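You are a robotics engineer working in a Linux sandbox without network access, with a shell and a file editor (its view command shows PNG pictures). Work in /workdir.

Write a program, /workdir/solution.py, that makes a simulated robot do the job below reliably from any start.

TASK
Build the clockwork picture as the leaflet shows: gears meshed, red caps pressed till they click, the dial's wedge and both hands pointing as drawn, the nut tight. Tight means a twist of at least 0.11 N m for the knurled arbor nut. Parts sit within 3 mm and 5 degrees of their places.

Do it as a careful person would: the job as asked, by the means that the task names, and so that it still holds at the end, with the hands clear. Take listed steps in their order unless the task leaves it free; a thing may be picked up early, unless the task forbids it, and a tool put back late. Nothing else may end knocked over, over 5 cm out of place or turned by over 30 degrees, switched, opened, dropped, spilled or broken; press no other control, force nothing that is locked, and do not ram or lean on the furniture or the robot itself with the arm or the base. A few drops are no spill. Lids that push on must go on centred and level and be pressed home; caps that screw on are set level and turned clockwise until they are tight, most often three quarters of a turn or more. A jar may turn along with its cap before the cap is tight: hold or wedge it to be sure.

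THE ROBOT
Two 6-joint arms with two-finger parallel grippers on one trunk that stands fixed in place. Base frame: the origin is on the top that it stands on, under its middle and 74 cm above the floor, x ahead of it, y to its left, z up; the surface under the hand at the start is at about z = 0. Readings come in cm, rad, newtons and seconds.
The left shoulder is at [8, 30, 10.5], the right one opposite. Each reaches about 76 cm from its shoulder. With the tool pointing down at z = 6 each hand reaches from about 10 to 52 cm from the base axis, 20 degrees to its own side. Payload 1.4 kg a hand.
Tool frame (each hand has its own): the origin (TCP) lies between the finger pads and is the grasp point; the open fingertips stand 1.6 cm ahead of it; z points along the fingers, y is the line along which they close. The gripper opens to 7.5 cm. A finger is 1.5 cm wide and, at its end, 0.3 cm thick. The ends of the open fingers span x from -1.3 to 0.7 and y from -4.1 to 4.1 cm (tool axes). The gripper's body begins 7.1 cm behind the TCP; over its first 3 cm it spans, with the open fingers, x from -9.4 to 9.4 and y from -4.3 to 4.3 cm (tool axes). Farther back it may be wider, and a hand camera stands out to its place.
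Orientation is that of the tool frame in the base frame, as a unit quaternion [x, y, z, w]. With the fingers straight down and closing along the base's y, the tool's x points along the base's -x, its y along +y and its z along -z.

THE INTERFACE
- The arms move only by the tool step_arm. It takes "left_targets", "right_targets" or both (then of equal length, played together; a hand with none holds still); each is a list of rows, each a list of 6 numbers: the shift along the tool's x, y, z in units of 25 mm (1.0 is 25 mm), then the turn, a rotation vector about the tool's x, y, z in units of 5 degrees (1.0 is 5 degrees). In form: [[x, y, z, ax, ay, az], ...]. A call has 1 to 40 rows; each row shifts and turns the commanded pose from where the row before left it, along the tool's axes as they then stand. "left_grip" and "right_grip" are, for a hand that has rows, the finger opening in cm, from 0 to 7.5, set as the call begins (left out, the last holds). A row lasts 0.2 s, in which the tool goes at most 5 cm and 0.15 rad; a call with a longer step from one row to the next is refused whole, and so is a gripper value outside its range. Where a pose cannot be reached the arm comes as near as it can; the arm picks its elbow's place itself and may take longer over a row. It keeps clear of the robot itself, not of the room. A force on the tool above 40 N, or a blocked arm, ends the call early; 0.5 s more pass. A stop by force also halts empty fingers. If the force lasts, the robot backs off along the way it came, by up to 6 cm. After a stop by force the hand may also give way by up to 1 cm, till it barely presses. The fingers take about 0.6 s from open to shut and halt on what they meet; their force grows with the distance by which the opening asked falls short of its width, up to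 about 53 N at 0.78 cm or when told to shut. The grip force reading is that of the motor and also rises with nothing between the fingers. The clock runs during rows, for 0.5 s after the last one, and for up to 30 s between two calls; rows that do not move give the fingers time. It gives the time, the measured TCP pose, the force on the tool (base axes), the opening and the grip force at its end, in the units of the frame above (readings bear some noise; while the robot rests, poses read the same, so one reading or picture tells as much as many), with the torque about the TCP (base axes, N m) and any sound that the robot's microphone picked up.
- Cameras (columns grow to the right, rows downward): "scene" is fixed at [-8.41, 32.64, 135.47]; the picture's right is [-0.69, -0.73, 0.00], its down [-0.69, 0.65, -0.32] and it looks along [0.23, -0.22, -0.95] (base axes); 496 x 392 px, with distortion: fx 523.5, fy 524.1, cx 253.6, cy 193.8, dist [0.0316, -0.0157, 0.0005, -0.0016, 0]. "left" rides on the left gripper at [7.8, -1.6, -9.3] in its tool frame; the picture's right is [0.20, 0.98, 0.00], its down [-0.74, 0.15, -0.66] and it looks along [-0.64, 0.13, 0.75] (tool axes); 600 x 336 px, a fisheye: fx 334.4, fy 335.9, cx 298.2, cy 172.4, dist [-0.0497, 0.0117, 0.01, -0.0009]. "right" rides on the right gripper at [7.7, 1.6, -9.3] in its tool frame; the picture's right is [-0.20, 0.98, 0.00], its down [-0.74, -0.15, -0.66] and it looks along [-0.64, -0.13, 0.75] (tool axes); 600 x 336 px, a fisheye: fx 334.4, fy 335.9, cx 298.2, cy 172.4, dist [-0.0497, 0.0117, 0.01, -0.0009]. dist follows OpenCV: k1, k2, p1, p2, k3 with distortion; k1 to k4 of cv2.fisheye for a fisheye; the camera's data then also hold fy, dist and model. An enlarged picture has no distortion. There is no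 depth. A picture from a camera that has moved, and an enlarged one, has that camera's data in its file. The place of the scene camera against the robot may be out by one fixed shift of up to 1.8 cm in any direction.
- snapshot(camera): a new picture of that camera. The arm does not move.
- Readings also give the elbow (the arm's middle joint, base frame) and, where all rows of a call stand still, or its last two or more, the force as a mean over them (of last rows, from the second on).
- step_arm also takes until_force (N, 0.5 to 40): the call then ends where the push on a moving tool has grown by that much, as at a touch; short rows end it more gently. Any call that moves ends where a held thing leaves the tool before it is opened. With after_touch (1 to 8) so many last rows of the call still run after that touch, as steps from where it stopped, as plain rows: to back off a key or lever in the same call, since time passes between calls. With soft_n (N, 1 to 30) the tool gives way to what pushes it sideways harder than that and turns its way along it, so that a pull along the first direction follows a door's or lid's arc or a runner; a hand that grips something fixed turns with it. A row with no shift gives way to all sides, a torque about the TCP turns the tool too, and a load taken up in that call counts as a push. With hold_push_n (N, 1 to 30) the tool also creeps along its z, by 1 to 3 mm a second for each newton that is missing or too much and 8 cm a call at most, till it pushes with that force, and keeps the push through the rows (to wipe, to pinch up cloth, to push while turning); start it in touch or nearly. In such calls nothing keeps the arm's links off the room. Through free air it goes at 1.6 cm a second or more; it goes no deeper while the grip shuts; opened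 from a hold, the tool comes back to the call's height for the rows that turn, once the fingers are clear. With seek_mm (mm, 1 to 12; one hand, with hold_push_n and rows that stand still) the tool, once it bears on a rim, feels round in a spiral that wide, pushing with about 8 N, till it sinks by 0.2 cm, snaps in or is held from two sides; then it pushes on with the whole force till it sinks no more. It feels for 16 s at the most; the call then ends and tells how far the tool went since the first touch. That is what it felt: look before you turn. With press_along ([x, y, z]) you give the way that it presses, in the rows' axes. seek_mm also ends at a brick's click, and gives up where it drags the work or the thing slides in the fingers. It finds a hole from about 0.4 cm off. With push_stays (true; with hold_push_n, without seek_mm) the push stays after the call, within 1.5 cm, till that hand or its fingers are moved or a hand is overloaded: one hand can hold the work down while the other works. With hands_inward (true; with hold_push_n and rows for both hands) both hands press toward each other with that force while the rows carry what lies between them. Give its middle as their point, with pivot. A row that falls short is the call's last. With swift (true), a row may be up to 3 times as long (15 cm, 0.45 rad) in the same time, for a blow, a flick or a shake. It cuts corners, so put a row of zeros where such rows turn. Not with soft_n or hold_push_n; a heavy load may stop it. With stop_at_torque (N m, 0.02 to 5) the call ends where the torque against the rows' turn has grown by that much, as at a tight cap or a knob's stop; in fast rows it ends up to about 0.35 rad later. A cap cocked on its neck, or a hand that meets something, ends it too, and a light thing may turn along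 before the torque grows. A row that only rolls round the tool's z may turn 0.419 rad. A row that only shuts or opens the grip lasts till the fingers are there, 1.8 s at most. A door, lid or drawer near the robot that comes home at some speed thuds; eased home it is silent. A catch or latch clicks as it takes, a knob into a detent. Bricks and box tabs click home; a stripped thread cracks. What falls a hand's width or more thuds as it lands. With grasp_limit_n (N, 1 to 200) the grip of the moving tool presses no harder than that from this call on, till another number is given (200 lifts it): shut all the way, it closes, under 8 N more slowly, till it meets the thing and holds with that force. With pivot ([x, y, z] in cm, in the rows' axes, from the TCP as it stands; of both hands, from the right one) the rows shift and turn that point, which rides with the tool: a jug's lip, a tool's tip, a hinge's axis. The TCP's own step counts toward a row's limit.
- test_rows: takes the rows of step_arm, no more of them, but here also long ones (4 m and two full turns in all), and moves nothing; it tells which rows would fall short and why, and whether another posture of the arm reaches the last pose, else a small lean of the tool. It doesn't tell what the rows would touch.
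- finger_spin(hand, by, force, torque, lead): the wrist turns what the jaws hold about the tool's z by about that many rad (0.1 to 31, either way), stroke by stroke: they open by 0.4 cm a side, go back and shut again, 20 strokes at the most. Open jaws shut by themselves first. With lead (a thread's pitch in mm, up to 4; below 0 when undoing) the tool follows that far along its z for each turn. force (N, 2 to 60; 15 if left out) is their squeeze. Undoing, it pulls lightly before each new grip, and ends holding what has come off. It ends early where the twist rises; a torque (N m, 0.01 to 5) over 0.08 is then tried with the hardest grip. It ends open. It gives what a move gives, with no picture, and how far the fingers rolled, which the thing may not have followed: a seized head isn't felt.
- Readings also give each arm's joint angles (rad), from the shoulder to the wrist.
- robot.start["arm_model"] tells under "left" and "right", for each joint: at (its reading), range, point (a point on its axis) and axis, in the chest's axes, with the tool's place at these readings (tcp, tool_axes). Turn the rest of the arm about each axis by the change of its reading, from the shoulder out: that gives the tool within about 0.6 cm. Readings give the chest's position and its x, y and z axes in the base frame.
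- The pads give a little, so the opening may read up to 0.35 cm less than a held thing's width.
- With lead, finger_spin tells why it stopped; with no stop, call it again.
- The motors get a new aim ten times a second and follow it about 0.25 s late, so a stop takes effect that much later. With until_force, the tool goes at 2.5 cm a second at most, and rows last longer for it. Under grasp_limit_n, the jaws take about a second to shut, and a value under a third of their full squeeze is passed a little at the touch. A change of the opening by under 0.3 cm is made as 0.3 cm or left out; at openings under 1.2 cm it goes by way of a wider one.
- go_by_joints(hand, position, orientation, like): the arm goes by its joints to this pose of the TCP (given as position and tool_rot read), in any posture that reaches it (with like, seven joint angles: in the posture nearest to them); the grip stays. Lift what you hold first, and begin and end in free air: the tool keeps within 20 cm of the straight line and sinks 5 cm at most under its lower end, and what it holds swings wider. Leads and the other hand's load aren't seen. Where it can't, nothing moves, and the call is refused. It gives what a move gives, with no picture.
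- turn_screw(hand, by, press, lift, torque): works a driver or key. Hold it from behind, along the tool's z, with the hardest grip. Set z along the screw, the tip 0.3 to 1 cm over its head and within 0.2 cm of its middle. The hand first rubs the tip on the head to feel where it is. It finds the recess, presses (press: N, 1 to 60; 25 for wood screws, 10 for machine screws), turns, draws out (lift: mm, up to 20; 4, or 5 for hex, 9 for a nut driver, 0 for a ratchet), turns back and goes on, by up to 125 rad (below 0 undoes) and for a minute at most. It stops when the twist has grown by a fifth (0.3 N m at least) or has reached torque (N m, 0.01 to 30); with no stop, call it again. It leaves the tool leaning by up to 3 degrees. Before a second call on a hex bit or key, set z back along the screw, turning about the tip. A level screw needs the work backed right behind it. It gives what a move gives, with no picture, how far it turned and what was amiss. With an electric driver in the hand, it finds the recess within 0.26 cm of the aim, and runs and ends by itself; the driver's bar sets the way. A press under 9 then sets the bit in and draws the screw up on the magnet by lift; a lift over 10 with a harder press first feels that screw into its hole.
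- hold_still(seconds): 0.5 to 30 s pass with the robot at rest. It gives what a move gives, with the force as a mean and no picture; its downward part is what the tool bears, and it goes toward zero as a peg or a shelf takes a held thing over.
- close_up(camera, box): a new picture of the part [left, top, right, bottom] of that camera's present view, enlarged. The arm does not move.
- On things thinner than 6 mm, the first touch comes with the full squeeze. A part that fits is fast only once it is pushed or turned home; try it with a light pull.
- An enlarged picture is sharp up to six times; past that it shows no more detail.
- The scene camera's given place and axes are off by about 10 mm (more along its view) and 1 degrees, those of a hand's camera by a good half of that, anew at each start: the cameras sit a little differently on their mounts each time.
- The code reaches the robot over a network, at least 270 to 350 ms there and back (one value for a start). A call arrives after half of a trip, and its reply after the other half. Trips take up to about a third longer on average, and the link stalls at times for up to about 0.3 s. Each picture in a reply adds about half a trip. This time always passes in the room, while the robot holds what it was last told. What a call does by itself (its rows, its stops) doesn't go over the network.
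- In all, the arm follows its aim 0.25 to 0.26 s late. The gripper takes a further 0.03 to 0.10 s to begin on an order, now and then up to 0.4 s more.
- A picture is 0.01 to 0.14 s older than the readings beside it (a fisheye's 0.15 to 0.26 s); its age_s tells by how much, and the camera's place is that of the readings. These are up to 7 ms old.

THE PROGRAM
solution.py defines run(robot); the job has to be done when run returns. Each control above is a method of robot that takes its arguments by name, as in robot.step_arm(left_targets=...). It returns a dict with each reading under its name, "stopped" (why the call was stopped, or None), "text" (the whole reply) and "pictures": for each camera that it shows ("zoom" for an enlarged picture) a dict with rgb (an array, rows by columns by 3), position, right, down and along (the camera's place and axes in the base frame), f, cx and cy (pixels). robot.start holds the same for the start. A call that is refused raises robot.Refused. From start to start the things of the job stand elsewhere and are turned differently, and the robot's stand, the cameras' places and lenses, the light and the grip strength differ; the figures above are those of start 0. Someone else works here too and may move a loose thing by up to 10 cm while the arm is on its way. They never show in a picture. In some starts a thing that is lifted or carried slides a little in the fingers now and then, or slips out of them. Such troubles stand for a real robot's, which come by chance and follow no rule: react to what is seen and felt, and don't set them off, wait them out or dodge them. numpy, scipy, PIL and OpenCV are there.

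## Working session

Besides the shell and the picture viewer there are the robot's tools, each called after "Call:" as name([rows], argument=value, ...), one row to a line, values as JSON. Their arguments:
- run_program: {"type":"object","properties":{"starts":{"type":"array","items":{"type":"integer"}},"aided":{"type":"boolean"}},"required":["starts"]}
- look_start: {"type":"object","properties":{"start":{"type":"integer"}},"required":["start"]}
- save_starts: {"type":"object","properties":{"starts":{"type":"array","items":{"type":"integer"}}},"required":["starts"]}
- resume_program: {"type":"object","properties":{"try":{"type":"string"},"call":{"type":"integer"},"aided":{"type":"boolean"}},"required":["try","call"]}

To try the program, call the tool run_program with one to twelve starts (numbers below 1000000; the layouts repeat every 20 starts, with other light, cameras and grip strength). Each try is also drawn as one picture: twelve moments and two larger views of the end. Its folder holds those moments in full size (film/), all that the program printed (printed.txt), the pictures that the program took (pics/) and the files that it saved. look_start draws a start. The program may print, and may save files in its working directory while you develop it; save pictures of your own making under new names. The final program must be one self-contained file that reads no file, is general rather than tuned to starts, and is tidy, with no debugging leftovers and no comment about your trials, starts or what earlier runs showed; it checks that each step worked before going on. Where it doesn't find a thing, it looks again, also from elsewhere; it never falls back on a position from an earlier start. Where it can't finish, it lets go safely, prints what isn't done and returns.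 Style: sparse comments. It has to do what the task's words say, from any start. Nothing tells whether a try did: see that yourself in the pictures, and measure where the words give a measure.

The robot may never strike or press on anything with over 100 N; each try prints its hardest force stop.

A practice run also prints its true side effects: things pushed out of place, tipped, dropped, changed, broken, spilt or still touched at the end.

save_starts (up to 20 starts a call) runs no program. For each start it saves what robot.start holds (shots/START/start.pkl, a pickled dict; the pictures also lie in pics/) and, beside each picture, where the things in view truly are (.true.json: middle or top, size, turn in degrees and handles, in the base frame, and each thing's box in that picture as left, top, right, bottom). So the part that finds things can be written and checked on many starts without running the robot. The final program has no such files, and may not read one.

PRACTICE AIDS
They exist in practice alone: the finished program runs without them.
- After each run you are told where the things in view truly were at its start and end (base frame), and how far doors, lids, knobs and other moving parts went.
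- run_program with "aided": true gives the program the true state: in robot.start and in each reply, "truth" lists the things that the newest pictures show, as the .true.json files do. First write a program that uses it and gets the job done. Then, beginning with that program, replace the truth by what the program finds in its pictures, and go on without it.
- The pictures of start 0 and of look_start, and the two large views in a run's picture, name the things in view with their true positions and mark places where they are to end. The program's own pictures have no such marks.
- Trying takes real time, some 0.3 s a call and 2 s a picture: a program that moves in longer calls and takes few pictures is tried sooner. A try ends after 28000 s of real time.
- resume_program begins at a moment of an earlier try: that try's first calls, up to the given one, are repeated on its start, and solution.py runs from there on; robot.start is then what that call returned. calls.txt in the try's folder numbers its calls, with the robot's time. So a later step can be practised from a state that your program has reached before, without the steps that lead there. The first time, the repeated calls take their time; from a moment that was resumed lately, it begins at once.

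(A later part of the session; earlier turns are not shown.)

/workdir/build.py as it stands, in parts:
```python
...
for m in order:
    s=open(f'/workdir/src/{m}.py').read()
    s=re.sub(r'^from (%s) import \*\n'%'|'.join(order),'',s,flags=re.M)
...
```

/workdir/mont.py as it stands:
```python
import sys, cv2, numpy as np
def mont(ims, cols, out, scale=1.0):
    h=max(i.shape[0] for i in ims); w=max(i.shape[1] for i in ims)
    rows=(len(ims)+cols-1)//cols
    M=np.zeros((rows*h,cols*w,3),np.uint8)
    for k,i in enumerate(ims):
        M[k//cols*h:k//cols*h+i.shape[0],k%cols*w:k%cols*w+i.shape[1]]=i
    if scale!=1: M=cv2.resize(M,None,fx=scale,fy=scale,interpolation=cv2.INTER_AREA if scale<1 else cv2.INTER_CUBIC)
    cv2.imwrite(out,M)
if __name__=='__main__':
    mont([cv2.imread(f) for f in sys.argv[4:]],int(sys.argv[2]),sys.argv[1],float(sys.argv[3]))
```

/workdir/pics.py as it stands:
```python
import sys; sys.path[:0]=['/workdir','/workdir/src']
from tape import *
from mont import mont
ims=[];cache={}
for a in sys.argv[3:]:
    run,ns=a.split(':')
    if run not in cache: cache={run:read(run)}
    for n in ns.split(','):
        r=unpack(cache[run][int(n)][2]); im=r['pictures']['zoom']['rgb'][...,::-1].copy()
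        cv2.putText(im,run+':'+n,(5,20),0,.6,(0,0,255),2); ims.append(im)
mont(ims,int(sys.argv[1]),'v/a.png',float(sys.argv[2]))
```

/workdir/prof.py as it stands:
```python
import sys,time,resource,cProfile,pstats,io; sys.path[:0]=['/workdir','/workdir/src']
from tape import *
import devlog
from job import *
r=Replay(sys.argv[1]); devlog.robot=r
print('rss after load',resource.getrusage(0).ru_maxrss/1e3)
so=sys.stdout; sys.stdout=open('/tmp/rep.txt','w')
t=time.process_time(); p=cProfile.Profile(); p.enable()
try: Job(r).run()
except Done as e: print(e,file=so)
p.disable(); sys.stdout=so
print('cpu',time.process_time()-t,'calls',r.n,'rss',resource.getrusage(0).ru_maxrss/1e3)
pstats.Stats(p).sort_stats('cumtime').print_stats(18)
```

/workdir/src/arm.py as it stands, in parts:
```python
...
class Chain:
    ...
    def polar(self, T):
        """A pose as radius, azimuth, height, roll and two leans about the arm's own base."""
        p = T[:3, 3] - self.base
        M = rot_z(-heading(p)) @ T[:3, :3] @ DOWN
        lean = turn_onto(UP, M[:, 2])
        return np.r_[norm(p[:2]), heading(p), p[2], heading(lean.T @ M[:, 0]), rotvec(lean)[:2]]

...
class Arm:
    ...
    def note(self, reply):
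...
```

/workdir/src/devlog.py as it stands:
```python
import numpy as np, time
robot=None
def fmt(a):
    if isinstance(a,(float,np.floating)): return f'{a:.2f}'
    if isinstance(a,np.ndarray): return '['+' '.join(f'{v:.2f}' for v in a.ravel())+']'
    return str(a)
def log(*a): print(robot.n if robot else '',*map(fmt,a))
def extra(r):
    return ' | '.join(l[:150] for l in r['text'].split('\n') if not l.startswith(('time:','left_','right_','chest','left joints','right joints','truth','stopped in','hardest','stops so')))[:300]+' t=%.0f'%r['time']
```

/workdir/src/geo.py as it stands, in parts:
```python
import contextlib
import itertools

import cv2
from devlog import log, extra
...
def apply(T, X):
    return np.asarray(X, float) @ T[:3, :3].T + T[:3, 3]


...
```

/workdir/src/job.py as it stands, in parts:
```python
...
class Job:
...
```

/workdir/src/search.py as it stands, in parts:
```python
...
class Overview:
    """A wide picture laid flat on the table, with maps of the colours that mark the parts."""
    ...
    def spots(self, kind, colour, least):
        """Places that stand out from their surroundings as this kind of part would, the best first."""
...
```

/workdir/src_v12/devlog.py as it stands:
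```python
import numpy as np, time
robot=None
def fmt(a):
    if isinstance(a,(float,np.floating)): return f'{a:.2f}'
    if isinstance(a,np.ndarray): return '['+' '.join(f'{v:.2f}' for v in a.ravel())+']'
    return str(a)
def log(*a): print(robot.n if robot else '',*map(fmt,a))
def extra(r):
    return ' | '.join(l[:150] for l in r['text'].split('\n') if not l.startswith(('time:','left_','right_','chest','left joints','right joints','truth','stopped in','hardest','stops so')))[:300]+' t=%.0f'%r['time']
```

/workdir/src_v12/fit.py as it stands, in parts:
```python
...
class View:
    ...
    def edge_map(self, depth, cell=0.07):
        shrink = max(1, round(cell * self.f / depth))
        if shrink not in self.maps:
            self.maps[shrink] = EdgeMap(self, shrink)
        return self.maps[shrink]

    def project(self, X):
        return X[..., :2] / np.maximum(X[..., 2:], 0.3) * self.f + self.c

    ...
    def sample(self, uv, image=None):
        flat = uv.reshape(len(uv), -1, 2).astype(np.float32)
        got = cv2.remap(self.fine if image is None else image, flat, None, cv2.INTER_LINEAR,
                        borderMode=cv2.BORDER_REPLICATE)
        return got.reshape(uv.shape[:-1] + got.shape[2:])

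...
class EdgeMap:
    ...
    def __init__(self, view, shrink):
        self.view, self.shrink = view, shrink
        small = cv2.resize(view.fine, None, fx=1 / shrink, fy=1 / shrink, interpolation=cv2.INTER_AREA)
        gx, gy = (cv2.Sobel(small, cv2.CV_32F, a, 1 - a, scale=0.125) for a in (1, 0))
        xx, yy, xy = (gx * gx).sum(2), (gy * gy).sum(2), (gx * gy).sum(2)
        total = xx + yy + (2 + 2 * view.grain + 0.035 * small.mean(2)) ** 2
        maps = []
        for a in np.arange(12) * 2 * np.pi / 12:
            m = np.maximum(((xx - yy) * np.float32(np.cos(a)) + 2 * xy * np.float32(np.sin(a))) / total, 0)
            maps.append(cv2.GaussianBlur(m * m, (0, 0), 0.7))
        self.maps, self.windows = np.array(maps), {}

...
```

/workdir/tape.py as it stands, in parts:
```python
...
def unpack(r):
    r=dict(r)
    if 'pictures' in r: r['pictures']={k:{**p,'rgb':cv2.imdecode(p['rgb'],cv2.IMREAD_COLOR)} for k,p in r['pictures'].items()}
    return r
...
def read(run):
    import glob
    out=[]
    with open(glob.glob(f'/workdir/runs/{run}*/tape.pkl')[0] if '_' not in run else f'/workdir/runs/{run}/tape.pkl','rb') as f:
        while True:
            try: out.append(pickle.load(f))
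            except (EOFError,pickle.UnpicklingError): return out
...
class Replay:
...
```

```bash
cd /workdir && python - <<'E'
def sub(f,a,b,n=1):
    s=open('/workdir/src/'+f).read(); assert a in s,(f,a); open('/workdir/src/'+f,'w').write(s.replace(a,b,n))
sub('fit.py','''        return self.maps[shrink]
''','''        return self.maps[shrink]
''')
sub('fit.py','self.view, self.shrink = view, shrink','self.view, self.shrink = weakref.proxy(view), shrink')
sub('geo.py','import itertools\n','import itertools\nimport weakref\n')
E
sed -i 's/^pstats.*//' prof.py; python prof.py 013_start5003 2>&1 | cut -c1-150 | grep -v '^$'; python -c "
import sys,resource; sys.path[:0]=['/workdir','/workdir/src']
from job import *
print(resource.getrusage(0).ru_maxrss/1e3)"
```

```text
rss after load 197.168
cpu 40.504615353 calls 390 rss 358.348
96.42
```

```bash
cd /workdir && python pics.py 4 0.5 013_start5001:406,407,454 013_start5007:323; awk '$1>=290 && $1<=373' runs/013_start5007/log.txt | grep -v 'sight\|learn' | cut -c1-170 | uniq | head -75
```

```text
290    step left 5 [35.31 13.08 6.72] F [0.10 -0.30 -0.80] 2.57   t=650
290 ===== cap
291    step left 14 [36.24 22.73 14.06] F [0.99 -0.74 0.31] 0.00   t=654
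293 scan cap [53.38 18.27 1.20] 0.40 76.01 [53.37 18.64 2.22] 84.29
294 scan cap [51.88 25.65 1.20] 0.31 58.16 [52.06 25.41 4.05] 146.44
295 scan cap [53.38 13.52 1.20] 0.28 53.06 [52.15 13.83 2.68] 144.88
296 scan cap [57.51 23.02 1.20] 0.38 76.49 [56.34 22.65 0.89] 87.92
297 scan cap [26.76 2.52 1.20] 0.00 0 [26.76 2.52 1.20] 139.34
298 scan cap [25.76 -0.73 1.20] 0.37 43.47 [26.76 -0.47 2.76] 145.67
299    step left 23 [27.17 7.37 14.10] F [1.55 -0.76 0.67] 0.00   t=668
301 scan cap [31.97 22.06 2.50] 0.77 93.57 [31.06 20.49 3.51] 1.91
302 scan cap [35.25 26.64 2.50] 0.73 96.64 [34.02 24.58 3.52] 1.25
303 scan cap [42.89 -2.40 1.20] 0.33 39.64 [42.55 -2.22 0.83] 79.40
304 scan cap [50.64 -2.27 1.20] 0.48 55.76 [51.98 -1.51 1.09] 88.33
305 scan cap [41.14 -2.52 1.20] 0.27 32.37 [41.79 -3.11 1.68] 95.60
306 scan cap [43.14 2.10 1.20] 0.49 57.05 [42.14 1.13 0.72] 89.00
307 scan cap [25.64 31.23 1.20] 0.35 41.51 [26.35 31.15 1.03] 143.40
308    step left 13 [27.60 17.55 13.92] F [-0.38 -0.16 -0.28] 0.00   t=681
310 scan cap [35.48 25.24 2.50] 0.82 108.57 [34.11 24.85 3.31] 0.69
311 scan cap [51.10 24.82 1.20] 0.60 70.31 [52.81 24.07 1.63] 146.59
312 scan cap [38.29 7.52 2.50] 0.40 46.96 [40.99 6.04 1.52] 89.87
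313 scan cap [27.47 28.94 1.20] 0.29 37.94 [27.57 27.99 2.73] 94.39
314 scan cap [53.35 19.07 1.20] 0.59 66.29 [54.51 18.47 0.16] 146.61
315 scan cap [43.47 31.44 1.20] 0.26 33.94 [43.81 32.65 0.16] 80.88
316 scan cap [42.47 -1.56 1.20] 0.32 37.56 [42.36 -1.90 1.97] 137.65
316 choose cap [(198, 'l', False)]
317    step left 13 [51.81 18.89 4.50] F [-2.00 0.30 0.20] 2.81   t=694
318 look cap 0.61 59.38 [55.29 18.78 0.94] [1.16 0.28 1.36] 90.17
318 choose cap [(139, 'l', False)]
319    step left 24 [55.17 21.04 9.21] F [-2.90 0.60 -1.20] 2.81 stopped in row 24 (left hand): the force on the tool passed its limit at 40 N (the readings are from afte
320 look cap 0.37 47.05 [57.39 18.91 0.23] [2.10 0.13 -0.71] 27.17
322 scan cap [43.53 19.10 2.50] 0.29 37.11 [45.16 19.35 2.58] 89.14
323 scan cap [40.43 8.35 2.50] 0.32 39.01 [41.92 9.22 3.11] 17.49
323 SETBACK the cap is not where it was
323 choose cap [(187, 'l', False)]
324    step left 25 [50.11 23.97 5.70] F [0.70 1.20 0.20] 2.81   t=712
325 look cap 0.42 51.47 [53.11 22.44 -0.23] [0.68 -1.66 -1.27] 146.17
327 scan cap [53.99 12.96 1.20] 0.43 49.42 [54.02 13.17 0.86] 146.78
328 scan cap [53.36 37.71 1.20] 0.40 46.96 [54.83 37.78 1.21] 144.86
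329 scan cap [53.74 18.09 1.20] 0.45 53.99 [53.61 18.15 1.00] 148.08
330 scan cap [44.24 30.46 1.20] 0.30 37.83 [43.66 30.69 1.32] 134.86
330 SETBACK the cap is not where it was
331    step left 20 [36.67 35.15 13.85] F [1.08 -0.18 -0.07] 0.00   t=725
333 scan cap [30.93 19.21 2.50] 0.75 100.25 [31.02 20.75 3.25] 0.73
334 scan cap [33.98 15.46 2.50] 0.78 102.85 [33.88 17.20 3.20] 0.10
335 scan cap [35.39 11.24 2.50] 0.90 118.88 [35.28 13.10 3.08] 0.56
336 scan cap [51.69 26.23 1.20] 0.30 39.03 [52.85 25.46 1.52] 61.06
337 scan cap [58.69 33.98 1.20] 0.26 34.85 [59.77 32.97 0.41] 13.92
338 scan cap [53.94 39.11 1.20] 0.48 56.39 [56.75 38.15 -0.76] 91.79
339 scan cap [26.06 32.48 1.20] 0.26 31.25 [26.22 33.48 2.20] 107.58
340 scan cap [27.31 28.98 1.20] 0.30 39.39 [27.67 29.36 1.42] 15.30
341 scan cap [43.44 28.98 1.20] 0.31 34.68 [43.11 28.91 1.04] 28.50
342    step left 23 [34.29 17.35 13.96] F [-0.02 0.20 0.00] 0.00   t=743
344 scan cap [34.31 26.19 2.50] 0.82 108.16 [34.05 24.77 3.28] 1.76
345 scan cap [53.27 18.48 1.20] 0.41 47.88 [55.14 20.17 0.23] 99.63
346 scan cap [53.52 13.61 1.20] 0.62 73.51 [53.78 13.20 -1.03] 45.54
347 scan cap [51.52 24.23 1.20] 0.24 31.82 [53.65 25.91 1.04] 85.29
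348 scan cap [27.52 28.86 1.20] 0.28 33.37 [27.32 28.18 1.21] 100.74
349 scan cap [25.89 31.36 1.20] 0.44 52.34 [26.79 29.90 0.90] 46.26
350 scan cap [54.39 23.98 1.20] 0.35 46.47 [56.00 24.70 1.78] 86.61
350 choose cap [(129, 'l', False)]
351    step left 17 [53.11 13.51 5.01] F [-1.60 0.40 5.40] 2.81   t=757
352 look cap 0.53 63.67 [55.21 12.07 0.28] [0.94 -1.09 0.82] 42.57
354 scan cap [52.13 23.72 1.20] 0.26 50.07 [53.27 24.71 1.82] 143.71
355 scan cap [55.01 18.34 1.20] 0.36 42.19 [56.25 19.82 0.85] 100.37
356 scan cap [56.01 24.09 1.20] 0.29 37.73 [56.12 24.96 2.25] 93.16
356 SETBACK the cap is not where it was
357    step left 20 [37.18 28.56 13.41] F [0.77 -0.19 0.01] 0.00   t=768
359 scan cap [54.78 18.13 1.20] 0.38 75.57 [54.93 18.47 1.99] 82.11
360 scan cap [52.28 25.88 1.20] 0.25 47.73 [51.64 26.40 3.53] 143.16
361 scan cap [54.90 13.13 1.20] 0.31 40.22 [54.39 11.48 0.59] 88.53
362 scan cap [27.28 28.88 1.20] 0.30 39.05 [28.08 28.68 2.47] 94.70
363 scan cap [53.15 34.13 1.20] 0.27 51.59 [54.43 34.66 1.14] 143.31
364 scan cap [44.03 31.88 1.20] 0.28 34.01 [43.86 32.62 2.00] 112.93
365    step left 23 [30.90 11.89 14.13] F [1.48 -0.28 0.84] 0.00   t=782
```

View /workdir/v/a.png

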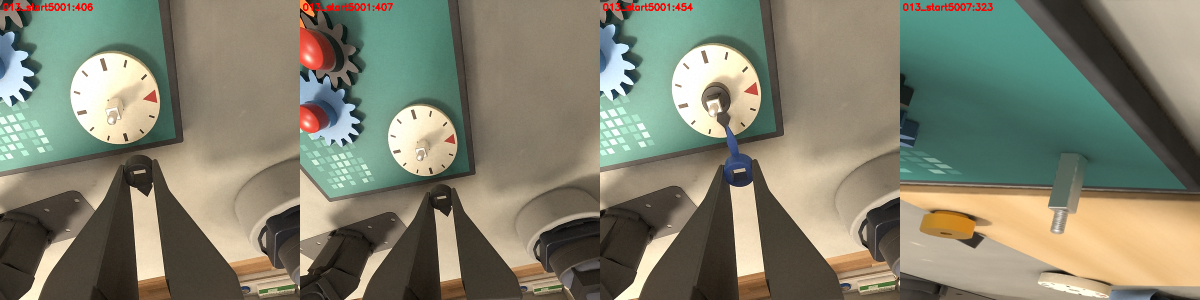

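```bash
cd /workdir && python pics.py 5 0.4 013_start5007:311,314,318,346,306; awk '$1>=290' runs/013_start5010/log.txt | grep -v 'sight\|learn' | cut -c1-170 | uniq | head -24; grep 'scan cap' runs/013_start5010/log.txt | head -12; awk '$1>=356' runs/013_start5011/log.txt | grep -v 'sight\|learn' | cut -c1-170 | uniq | head -12; grep 'scan hour' runs/013_start5011/log.txt | head -5; awk '$1<50' runs/013_start5007/log.txt | grep 'scan cap'
```

```text
290    step left 5 [34.66 13.17 6.51] F [0.30 -0.50 -1.10] 2.58   t=615
290 ===== cap
291    step left 15 [36.17 22.37 14.19] F [0.99 -0.58 0.28] 0.00   t=619
293 scan cap [21.07 5.02 2.50] 0.24 31.14 [21.17 4.67 1.76] 96.52
294 scan cap [44.50 22.13 1.20] 0.29 37.60 [44.68 21.82 0.18] 22.19
295 scan cap [50.75 2.26 1.20] 0.30 39.53 [50.80 1.21 0.83] 25.23
296 scan cap [55.13 17.76 1.20] 0.34 41.03 [57.31 17.74 0.87] 92.99
297 scan cap [51.25 23.38 1.20] 0.39 45.06 [50.85 22.87 2.89] 95.70
298 scan cap [40.66 18.82 2.50] 0.26 31.90 [41.61 18.19 2.43] 91.74
299    step left 23 [26.95 7.39 14.10] F [0.93 -0.41 0.85] 0.00   t=632
301 scan cap [25.21 26.74 1.20] 0.33 39.10 [26.02 26.96 2.10] 95.83
302 scan cap [50.46 2.24 1.20] 0.56 65.66 [52.33 2.01 -0.67] 140.42
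303 scan cap [50.71 -2.51 1.20] 0.63 76.15 [50.83 -3.39 -0.57] 39.39
304 scan cap [51.21 7.61 1.20] 0.37 45.90 [51.67 8.52 1.63] 145.73
305 scan cap [17.83 19.74 1.20] 0.39 46.84 [18.97 18.61 1.48] 85.97
306 scan cap [42.46 -6.64 1.20] 0.25 31.84 [42.69 -8.07 1.35] 96.00
306 choose cap [(1069, 'l', False), (1069, 'r', False)]
306 SETBACK the cap is out of reach
306 choose cap [(1069, 'l', False), (1069, 'r', False)]
306 SETBACK the cap is out of reach
306 choose cap [(1069, 'l', False), (1069, 'r', False)]
306 SETBACK the cap is out of reach
306 choose cap [(1069, 'l', False), (1069, 'r', False)]
306 SETBACK the cap is out of reach
36 scan cap [24.07 -15.67 1.20] 0.82 108.47 [24.30 -16.11 -0.26] 1.12
37 scan cap [25.82 -28.04 1.20] 0.82 100.08 [25.92 -28.41 0.22] 1.09
41 scan cap [30.33 -28.11 1.20] 0.79 103.84 [30.30 -28.24 0.20] 1.12
42 scan cap [47.08 -18.98 1.20] 0.79 147.96 [48.22 -19.37 0.76] 147.57
293 scan cap [21.07 5.02 2.50] 0.24 31.14 [21.17 4.67 1.76] 96.52
294 scan cap [44.50 22.13 1.20] 0.29 37.60 [44.68 21.82 0.18] 22.19
295 scan cap [50.75 2.26 1.20] 0.30 39.53 [50.80 1.21 0.83] 25.23
296 scan cap [55.13 17.76 1.20] 0.34 41.03 [57.31 17.74 0.87] 92.99
297 scan cap [51.25 23.38 1.20] 0.39 45.06 [50.85 22.87 2.89] 95.70
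298 scan cap [40.66 18.82 2.50] 0.26 31.90 [41.61 18.19 2.43] 91.74
301 scan cap [25.21 26.74 1.20] 0.33 39.10 [26.02 26.96 2.10] 95.83
302 scan cap [50.46 2.24 1.20] 0.56 65.66 [52.33 2.01 -0.67] 140.42
356 on slate dial 0.78 257.52 [9.19 4.29 -0.08] [-0.01 -0.01 -0.08] [-0.20 0.30 1.20]
356 ===== hour hand
357    step right 9 [26.53 -10.77 14.37] F [0.81 0.54 0.89] 0.00   t=712
359 scan hour hand [40.27 -7.99 1.20] 0.22 39.99 [40.46 -8.01 1.41] 38.70
360 scan hour hand [42.39 -13.24 1.20] 0.52 56.90 [41.42 -13.65 1.42] 48.94
361 scan hour hand [52.77 -9.24 1.20] 0.67 101.87 [49.22 -8.72 2.17] 36.76
361 choose hour hand [(1077, 'r', False)]
361 SETBACK the hour hand is out of reach
361 choose hour hand [(1077, 'r', False)]
361 SETBACK the hour hand is out of reach
361 choose hour hand [(1077, 'r', False)]
361 SETBACK the hour hand is out of reach
48 scan hour hand [28.70 -42.68 1.20] 0.19 36.44 [28.30 -43.30 -0.00] 14.93
51 scan hour hand [28.48 -42.65 1.20] 0.19 35.13 [28.97 -42.71 0.93] 31.05
359 scan hour hand [40.27 -7.99 1.20] 0.22 39.99 [40.46 -8.01 1.41] 38.70
360 scan hour hand [42.39 -13.24 1.20] 0.52 56.90 [41.42 -13.65 1.42] 48.94
361 scan hour hand [52.77 -9.24 1.20] 0.67 101.87 [49.22 -8.72 2.17] 36.76
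35 scan cap [22.93 -16.14 1.20] 0.85 112.08 [23.16 -16.74 -0.41] 1.03
41 scan cap [42.08 -26.42 1.20] 0.86 114.59 [42.41 -26.91 -0.17] 1.43
42 scan cap [38.96 -17.17 1.20] 0.82 107.59 [39.20 -17.39 -0.25] 1.78
43 scan cap [35.33 -19.42 1.20] 0.79 104.14 [35.48 -19.72 -0.23] 2.24
```

View /workdir/v/a.png

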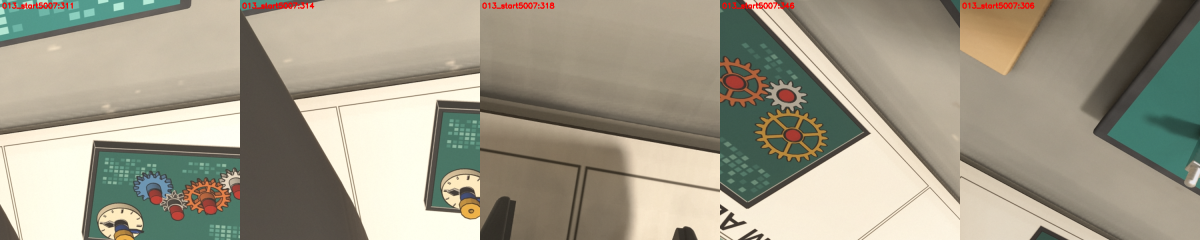

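```bash
cd /workdir && cat > o_flat.py <<'E'
import sys; sys.path[:0]=['/workdir','/workdir/src']
from tape import *
import devlog, search, bench
from job import *
from mont import mont
ims=[]
for spec in sys.argv[1:]:
    run,stop,kname,x,y=spec.split(':'); kind=[k for k in KINDS if k.name.startswith(kname)][0]; at=np.array([float(x),float(y)])
    r=Replay(run,int(stop)); devlog.robot=r
    orig=Overview.floor; notes=[]
    def hook(s):
        d=norm(s.grid[...,:2]-at,axis=-1); i,j=np.unravel_index(d.argmin(),d.shape)
        if d.min()<1 and s.seen[max(i-16,0):i+16,max(j-16,0):j+16].any():
            rgb=s.view.sample(s.view.project(apply(inv(s.eye),s.grid)),s.view.rgb)[...,::-1]*np.where(s.near,1,np.where(s.seen,.7,.3))[...,None]
            a=cv2.getRectSubPix(rgb.astype(np.uint8),(120,120),(float(j),float(i))); b=cv2.getRectSubPix((s.cue[kind.colour]*255).astype(np.uint8),(120,120),(float(j),float(i)))
            im=cv2.resize(np.vstack([a,cv2.cvtColor(b,8)]),None,fx=2,fy=2); cv2.putText(im,f'{run[-4:]}:{r.n}',(2,14),0,.5,(0,0,255),1); ims.append(im)
            notes.append((r.n,[t for t in (.55,.45,.35,.25,.15) if any(norm(p[:2]-at)<2.2 for p in s.spots(kind,kind.colour,t))][:1]))
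        return orig(s)
    Overview.floor=hook
    so=sys.stdout; sys.stdout=open('/tmp/rep.txt','w')
    try: Job(r).run()
    except Done as e: pass
    sys.stdout=so; Overview.floor=orig; print(spec,notes)
mont(ims,6,'v/a.png',0.8)
E
python o_flat.py 013_start5010:48:cap:26:-12.3 013_start5007:47:cap:35:-28 013_start5011:51:hour:33.4:-26
```

```text
013_start5010:48:cap:26:-12.3 [(11, []), (35, []), (40, [])]
013_start5007:47:cap:35:-28 [(40, []), (45, []), (47, [])]
013_start5011:51:hour:33.4:-26 [(35, []), (40, []), (43, []), (47, [])]
```

View /workdir/v/a.png

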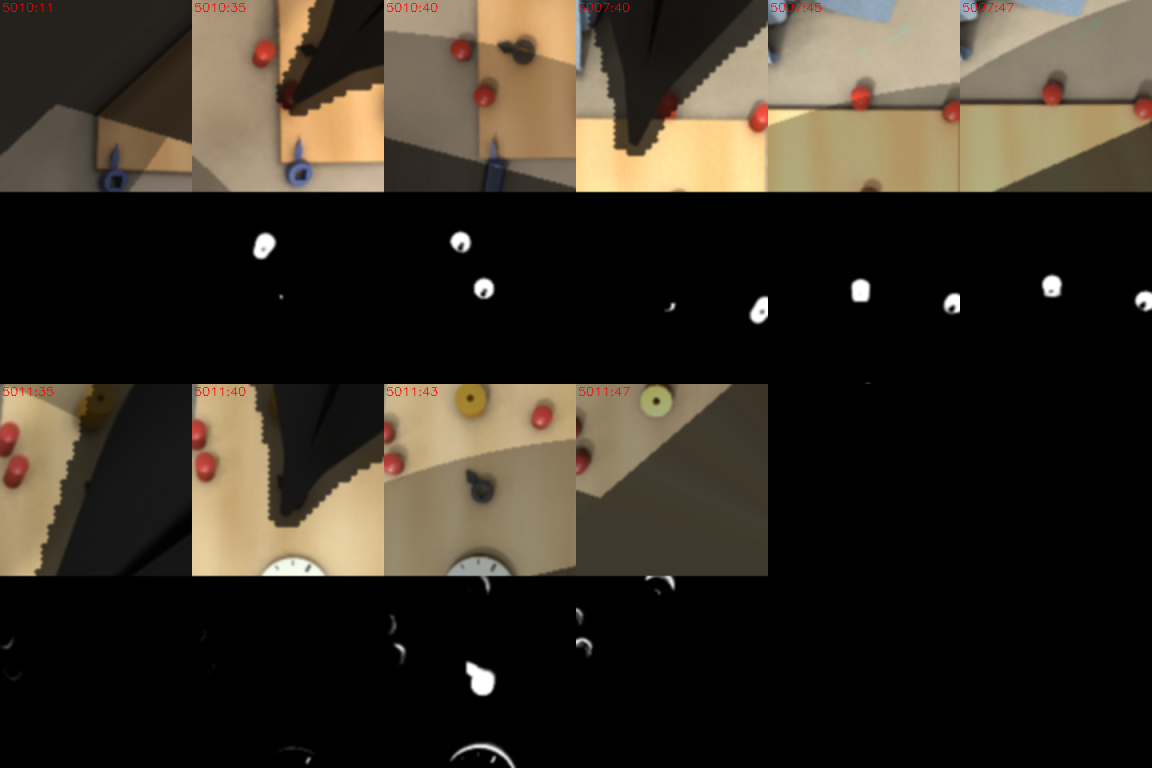

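```bash
cd /workdir && awk '$1>=262 && $1<=290' runs/013_start5006/log.txt | grep -v 'sight\|learn' | cut -c1-190; python - <<'E'
import sys; sys.path[:0]=['/workdir','/workdir/src']
from tape import *
from job import *
np.set_printoptions(precision=2,suppress=True)
c=read('013_start5006')
a=Arm(type('R',(),{'start':unpack(c[0][2])})(),'right'); a.offsets=np.array([float(x) for x in [l for l in open('runs/013_start5006/log.txt') if 'learn right' in l and int(l.split()[0])<262][-1].split('] [')[3].split()])*DEG
print(a.offsets/DEG)
for i in range(263,282):
    if c[i][0]=='step_arm' and 'right_targets' in c[i][1]:
        a.note(c[i][2]); print(i,a.chain.polar(a.tool),a.joints,(a.eye[:3,3]-a.chain.base))
E
awk '$1>=277 && $1<=283' runs/013_start5004/log.txt | cut -c1-150
```

```text
262    step right 5 [24.09 5.93 6.72] F [0.30 0.50 0.10] 2.57   t=525
262 ===== cap
262 choose cap [(218, 'l', False), (220, 'r', False)]
263    step right 24 [26.18 -36.28 13.07] F [1.09 -0.24 0.68] 2.57   t=531
264    step left 33 [15.65 -18.69 5.57] F [-0.30 -1.30 0.30] 2.79   t=538
265 look cap 0.73 129.86 [14.03 -20.51 1.17] [0.23 0.20 0.76] 178.53
265 choose cap [(216, 'l', False), (223, 'r', False)]
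266    step left 3 [14.91 -19.18 3.74] F [1.30 -2.40 0.40] 2.79   t=541
267 look cap 0.82 149.20 [13.75 -20.73 1.25] [-0.28 -0.21 0.07] 178.55
268    step left 7 [14.52 -19.37 3.59] F [-0.20 1.90 0.50] 2.79  left hand out of reach, approached as far as the arm can: row 3 (row 3: the arm would meet the robot's body; short by 0.3 cm 
268 grasp miss [0.17 -0.05 -1.42] 0.41
268 SETBACK the fingers do not get round the cap
268 choose cap [(224, 'l', False), (220, 'r', False)]
269    step left 36 [26.03 36.06 12.88] F [1.57 0.56 0.51] 2.79   t=552
270    step right 17 [15.48 -18.73 6.14] F [-0.80 0.00 0.80] 2.85   t=557
271 look cap 0.97 125.18 [13.69 -20.45 0.65] [-0.05 0.27 -0.59] 177.77
271 choose cap [(235, 'l', False), (217, 'r', False)]
272    step right 4 [14.69 -19.24 3.31] F [0.00 -0.30 0.40] 2.85   t=560
273 look cap 0.95 122.55 [13.63 -20.35 0.65] [-0.07 0.10 -0.00] 176.90
274    step right 7 [14.10 -19.74 1.84] F [-1.60 -1.00 0.90] 2.85   t=564
274 grasp miss [-0.07 0.04 -0.03] 0.27
275    step right 4 [14.09 -19.77 1.83] F [-0.28 -0.33 0.38] 1.46   t=566
276    step right 4 [14.75 -18.90 3.11] F [-0.10 0.10 -0.90] 1.46   t=568
277 free 0.96 [0.35 -0.00 0.73] [-29.72 0.45]
277 load cap 0.96 87.26 [0.36 -0.00 0.72] d [-0.01 -0.00 -0.08] [0.00 -0.00 0.00] axis [-28.45 -0.00]
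277 halfway 150.23 1300 110.65 [22.94 0.04 1.91 1.23 0.66 -0.23]
278    step right 17 [28.79 -29.38 8.72] F [0.80 -0.64 0.15] 1.46   t=574
280 free 0.96 [0.33 -0.01 0.77] [-29.56 0.87]
280 load cap 0.96 88.24 [0.33 -0.01 0.77] d [-0.02 -0.01 0.04] [0.00 -0.00 0.00] axis [-28.45 -0.00]
280 halfway 150.23 1306 109.69 [22.92 0.03 1.93 1.23 0.66 -0.23]
281    step right 5 [29.04 -29.13 3.44] F [0.50 0.80 0.00] 1.46   t=578
282    step right 12 [28.98 -28.95 1.95] F [0.30 -0.90 1.20] 1.46 stopped in row 11 (right hand): touch  t=581
283    step right 4 [28.99 -28.94 1.96] F [-0.35 -0.22 0.10] 2.57   t=583
284    step right 5 [29.01 -28.96 4.30] F [-0.50 0.20 -0.80] 2.57   t=586
284 choose cap [(126, 'r', False)]
285    step right 17 [29.92 -25.60 5.67] F [0.70 0.10 0.20] 2.85   t=590
286 look cap 0.69 82.62 [29.18 -28.70 1.04] [-0.09 -0.61 0.12] 89.33
286 choose cap [(126, 'r', False)]
287    step right 4 [29.49 -27.43 3.64] F [1.50 0.50 -0.50] 2.85   t=593
288 look cap 0.67 83.56 [29.13 -28.70 1.33] [-0.05 0.00 0.29] 90.25
289    step right 6 [29.33 -28.04 2.46] F [0.30 -0.40 0.30] 2.85   t=597
289 grasp miss [-0.10 -0.00 -0.09] 0.69
290    step right 4 [29.37 -28.07 2.36] F [-0.93 -0.28 0.04] 1.46   t=599
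[ 2.47  0.07  0.29 -2.68  1.85  1.21]
263 [21.12 -0.3  13.07  0.   -0.   -0.  ] [-0.34 -0.07  1.86  1.39  1.54 -0.02] [13.24 -2.46 22.38]
270 [14.71  0.87  6.13 -0.06  0.01  0.54] [0.82 0.24 2.04 1.44 1.54 0.02] [ 6.84 11.17 18.07]
272 [13.82  0.89  3.31 -0.08  0.02  0.55] [0.83 0.28 2.13 1.32 1.53 0.04] [ 6.12 10.8  15.27]
274 [13.07  0.9   1.84 -0.1   0.02  0.56] [0.83 0.3  2.18 1.26 1.54 0.05] [ 5.57 10.51 13.8 ]
275 [13.04  0.9   1.83 -0.1   0.02  0.56] [0.83 0.3  2.18 1.26 1.54 0.05] [ 5.56 10.48 13.79]
276 [14.13  0.9   3.11 -0.1   0.02  0.56] [0.84 0.31 2.11 1.32 1.54 0.05] [ 6.2  11.33 15.07]
278 [22.79  0.03  8.72  1.23  0.65 -0.23] [-0.34 -0.2   2.19  1.18  0.85 -1.56] [ 17.6  -10.2   11.05]
281 [23.04  0.04  3.44  1.24  0.66 -0.24] [-0.33 -0.13  2.36  0.94  0.84 -1.58] [ 18.   -10.06   5.56]
277    step left 5 [30.00 6.59 6.73] F [0.40 -0.70 -0.60] 2.66   t=597
277 ===== cap
277 choose cap [(217, 'r', False)]
278    step left 17 [26.21 36.16 13.21] F [-0.22 0.46 -0.52] 2.66   t=601
279    step right 22 [18.78 -32.13 5.05] F [-0.40 -0.20 0.70] 2.66   t=607
280 look cap 0.95 94.68 [18.51 -35.14 1.14] [0.62 -0.47 0.83] 15.14
280 choose cap [(128, 'r', False), (68, 'r', True)]
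281    step right 8 [17.85 -34.93 4.01] F [-0.90 0.40 0.10] 2.66   t=610
282 look cap 0.91 118.63 [18.41 -35.04 0.75] [-0.09 0.10 -0.39] 0.00
282 SETBACK the cap has moved
282 choose cap [(74, 'r', False), (14, 'r', True)]
283    step right 12 [18.36 -35.03 5.97] F [0.10 -1.00 0.10] 2.66   t=615
```

```bash
cd /workdir && grep 'learn\| slate [01]\|sight wide' runs/013_start5001/log.txt | grep -v 'on slate' | cut -c1-170 | awk 'NR<=14 || NR>24' | head -42
```

```text
5 slate 0.76 685.51
5 learn left [0.46 -0.39 -0.15] [1.57 1.86 0.02] -> [0.00 -0.00 0.04] [0.12 0.16 -0.01] [0.00 0.45 0.39 1.40 -0.20 -0.01] [24.96 14.36] 174.40
7 slate 0.81 657.63
7 learn left [-0.91 -0.17 0.13] [-0.28 0.60 -0.32] -> [-0.25 -0.03 0.11] [-0.27 0.30 -0.31] [-0.14 0.05 0.67 1.80 -0.31 -1.91] [25.15 14.64] 172.67
9 slate 0.84 759.33
9 learn left [0.10 0.07 -0.04] [0.46 -0.40 -0.01] -> [0.06 0.04 -0.02] [0.30 -0.27 -0.01] [-0.05 -0.02 0.76 1.79 -0.10 -1.90] [25.10 14.65] 172.57
25 slate 0.77 688.68
25 learn right [-0.58 -0.76 -0.10] [2.98 -2.20 -0.05] -> [-0.01 -0.01 -0.17] [0.34 -0.26 0.02] [0.05 0.17 -0.54 -2.88 0.38 -0.09] [27.56 14.30] 172.34
27 slate 0.69 228.21
27 learn right [0.49 0.12 -0.02] [0.19 -0.20 -0.31] -> [0.15 0.02 -0.01] [0.10 -0.05 -0.23] [0.02 0.41 -0.86 -2.97 0.42 0.85] [27.66 14.38] 171.45
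29 slate 0.80 584.26
29 learn right [-0.14 -0.21 -0.36] [0.22 -0.83 -0.03] -> [-0.03 -0.09 -0.21] [0.18 -0.51 -0.06] [-0.01 0.59 -0.86 -3.30 0.70 1.42] [27.99 14.51] 170.83
55 sight wide 0.89 535.32
55 learn left [0.01 0.03 0.03] [-0.30 0.13 -0.00] -> [0.00 0.00 0.01] [-0.22 0.10 -0.00] [-0.24 -0.07 0.79 1.80 -0.19 -1.93] [24.94 13.85] 172.90
358 learn left [-0.02 0.00 0.01] [-0.01 -0.18 -0.00] -> [-0.00 0.00 0.01] [-0.01 -0.15 -0.00] [-0.24 0.03 0.60 1.80 -0.16 -3.45] [25.15 14.57] 171.47
384 learn left [0.09 -0.05 -0.17] [0.60 -0.21 -0.01] -> [0.03 -0.03 -0.13] [0.50 -0.20 -0.03] [-0.24 -0.01 0.72 1.79 -0.09 -3.53] [25.08 14.65] 171.38
407 sight wide 0.00 0
432 learn left [0.01 -0.05 -0.12] [0.57 -0.32 -0.01] -> [0.01 -0.03 -0.10] [0.48 -0.29 -0.01] [-0.23 -0.02 0.78 1.80 -0.02 -3.54] [25.07 14.69] 171.36
455 sight wide 0.00 0
475 sight wide 0.00 0
495 sight wide 0.00 0
515 sight wide 0.00 0
535 sight wide 0.00 0
555 sight wide 0.00 0
575 sight wide 0.00 0
595 sight wide 0.00 0
615 sight wide 0.00 0
635 sight wide 0.00 0
655 sight wide 0.00 0
675 sight wide 0.00 0
695 sight wide 0.00 0
715 sight wide 0.00 0
```

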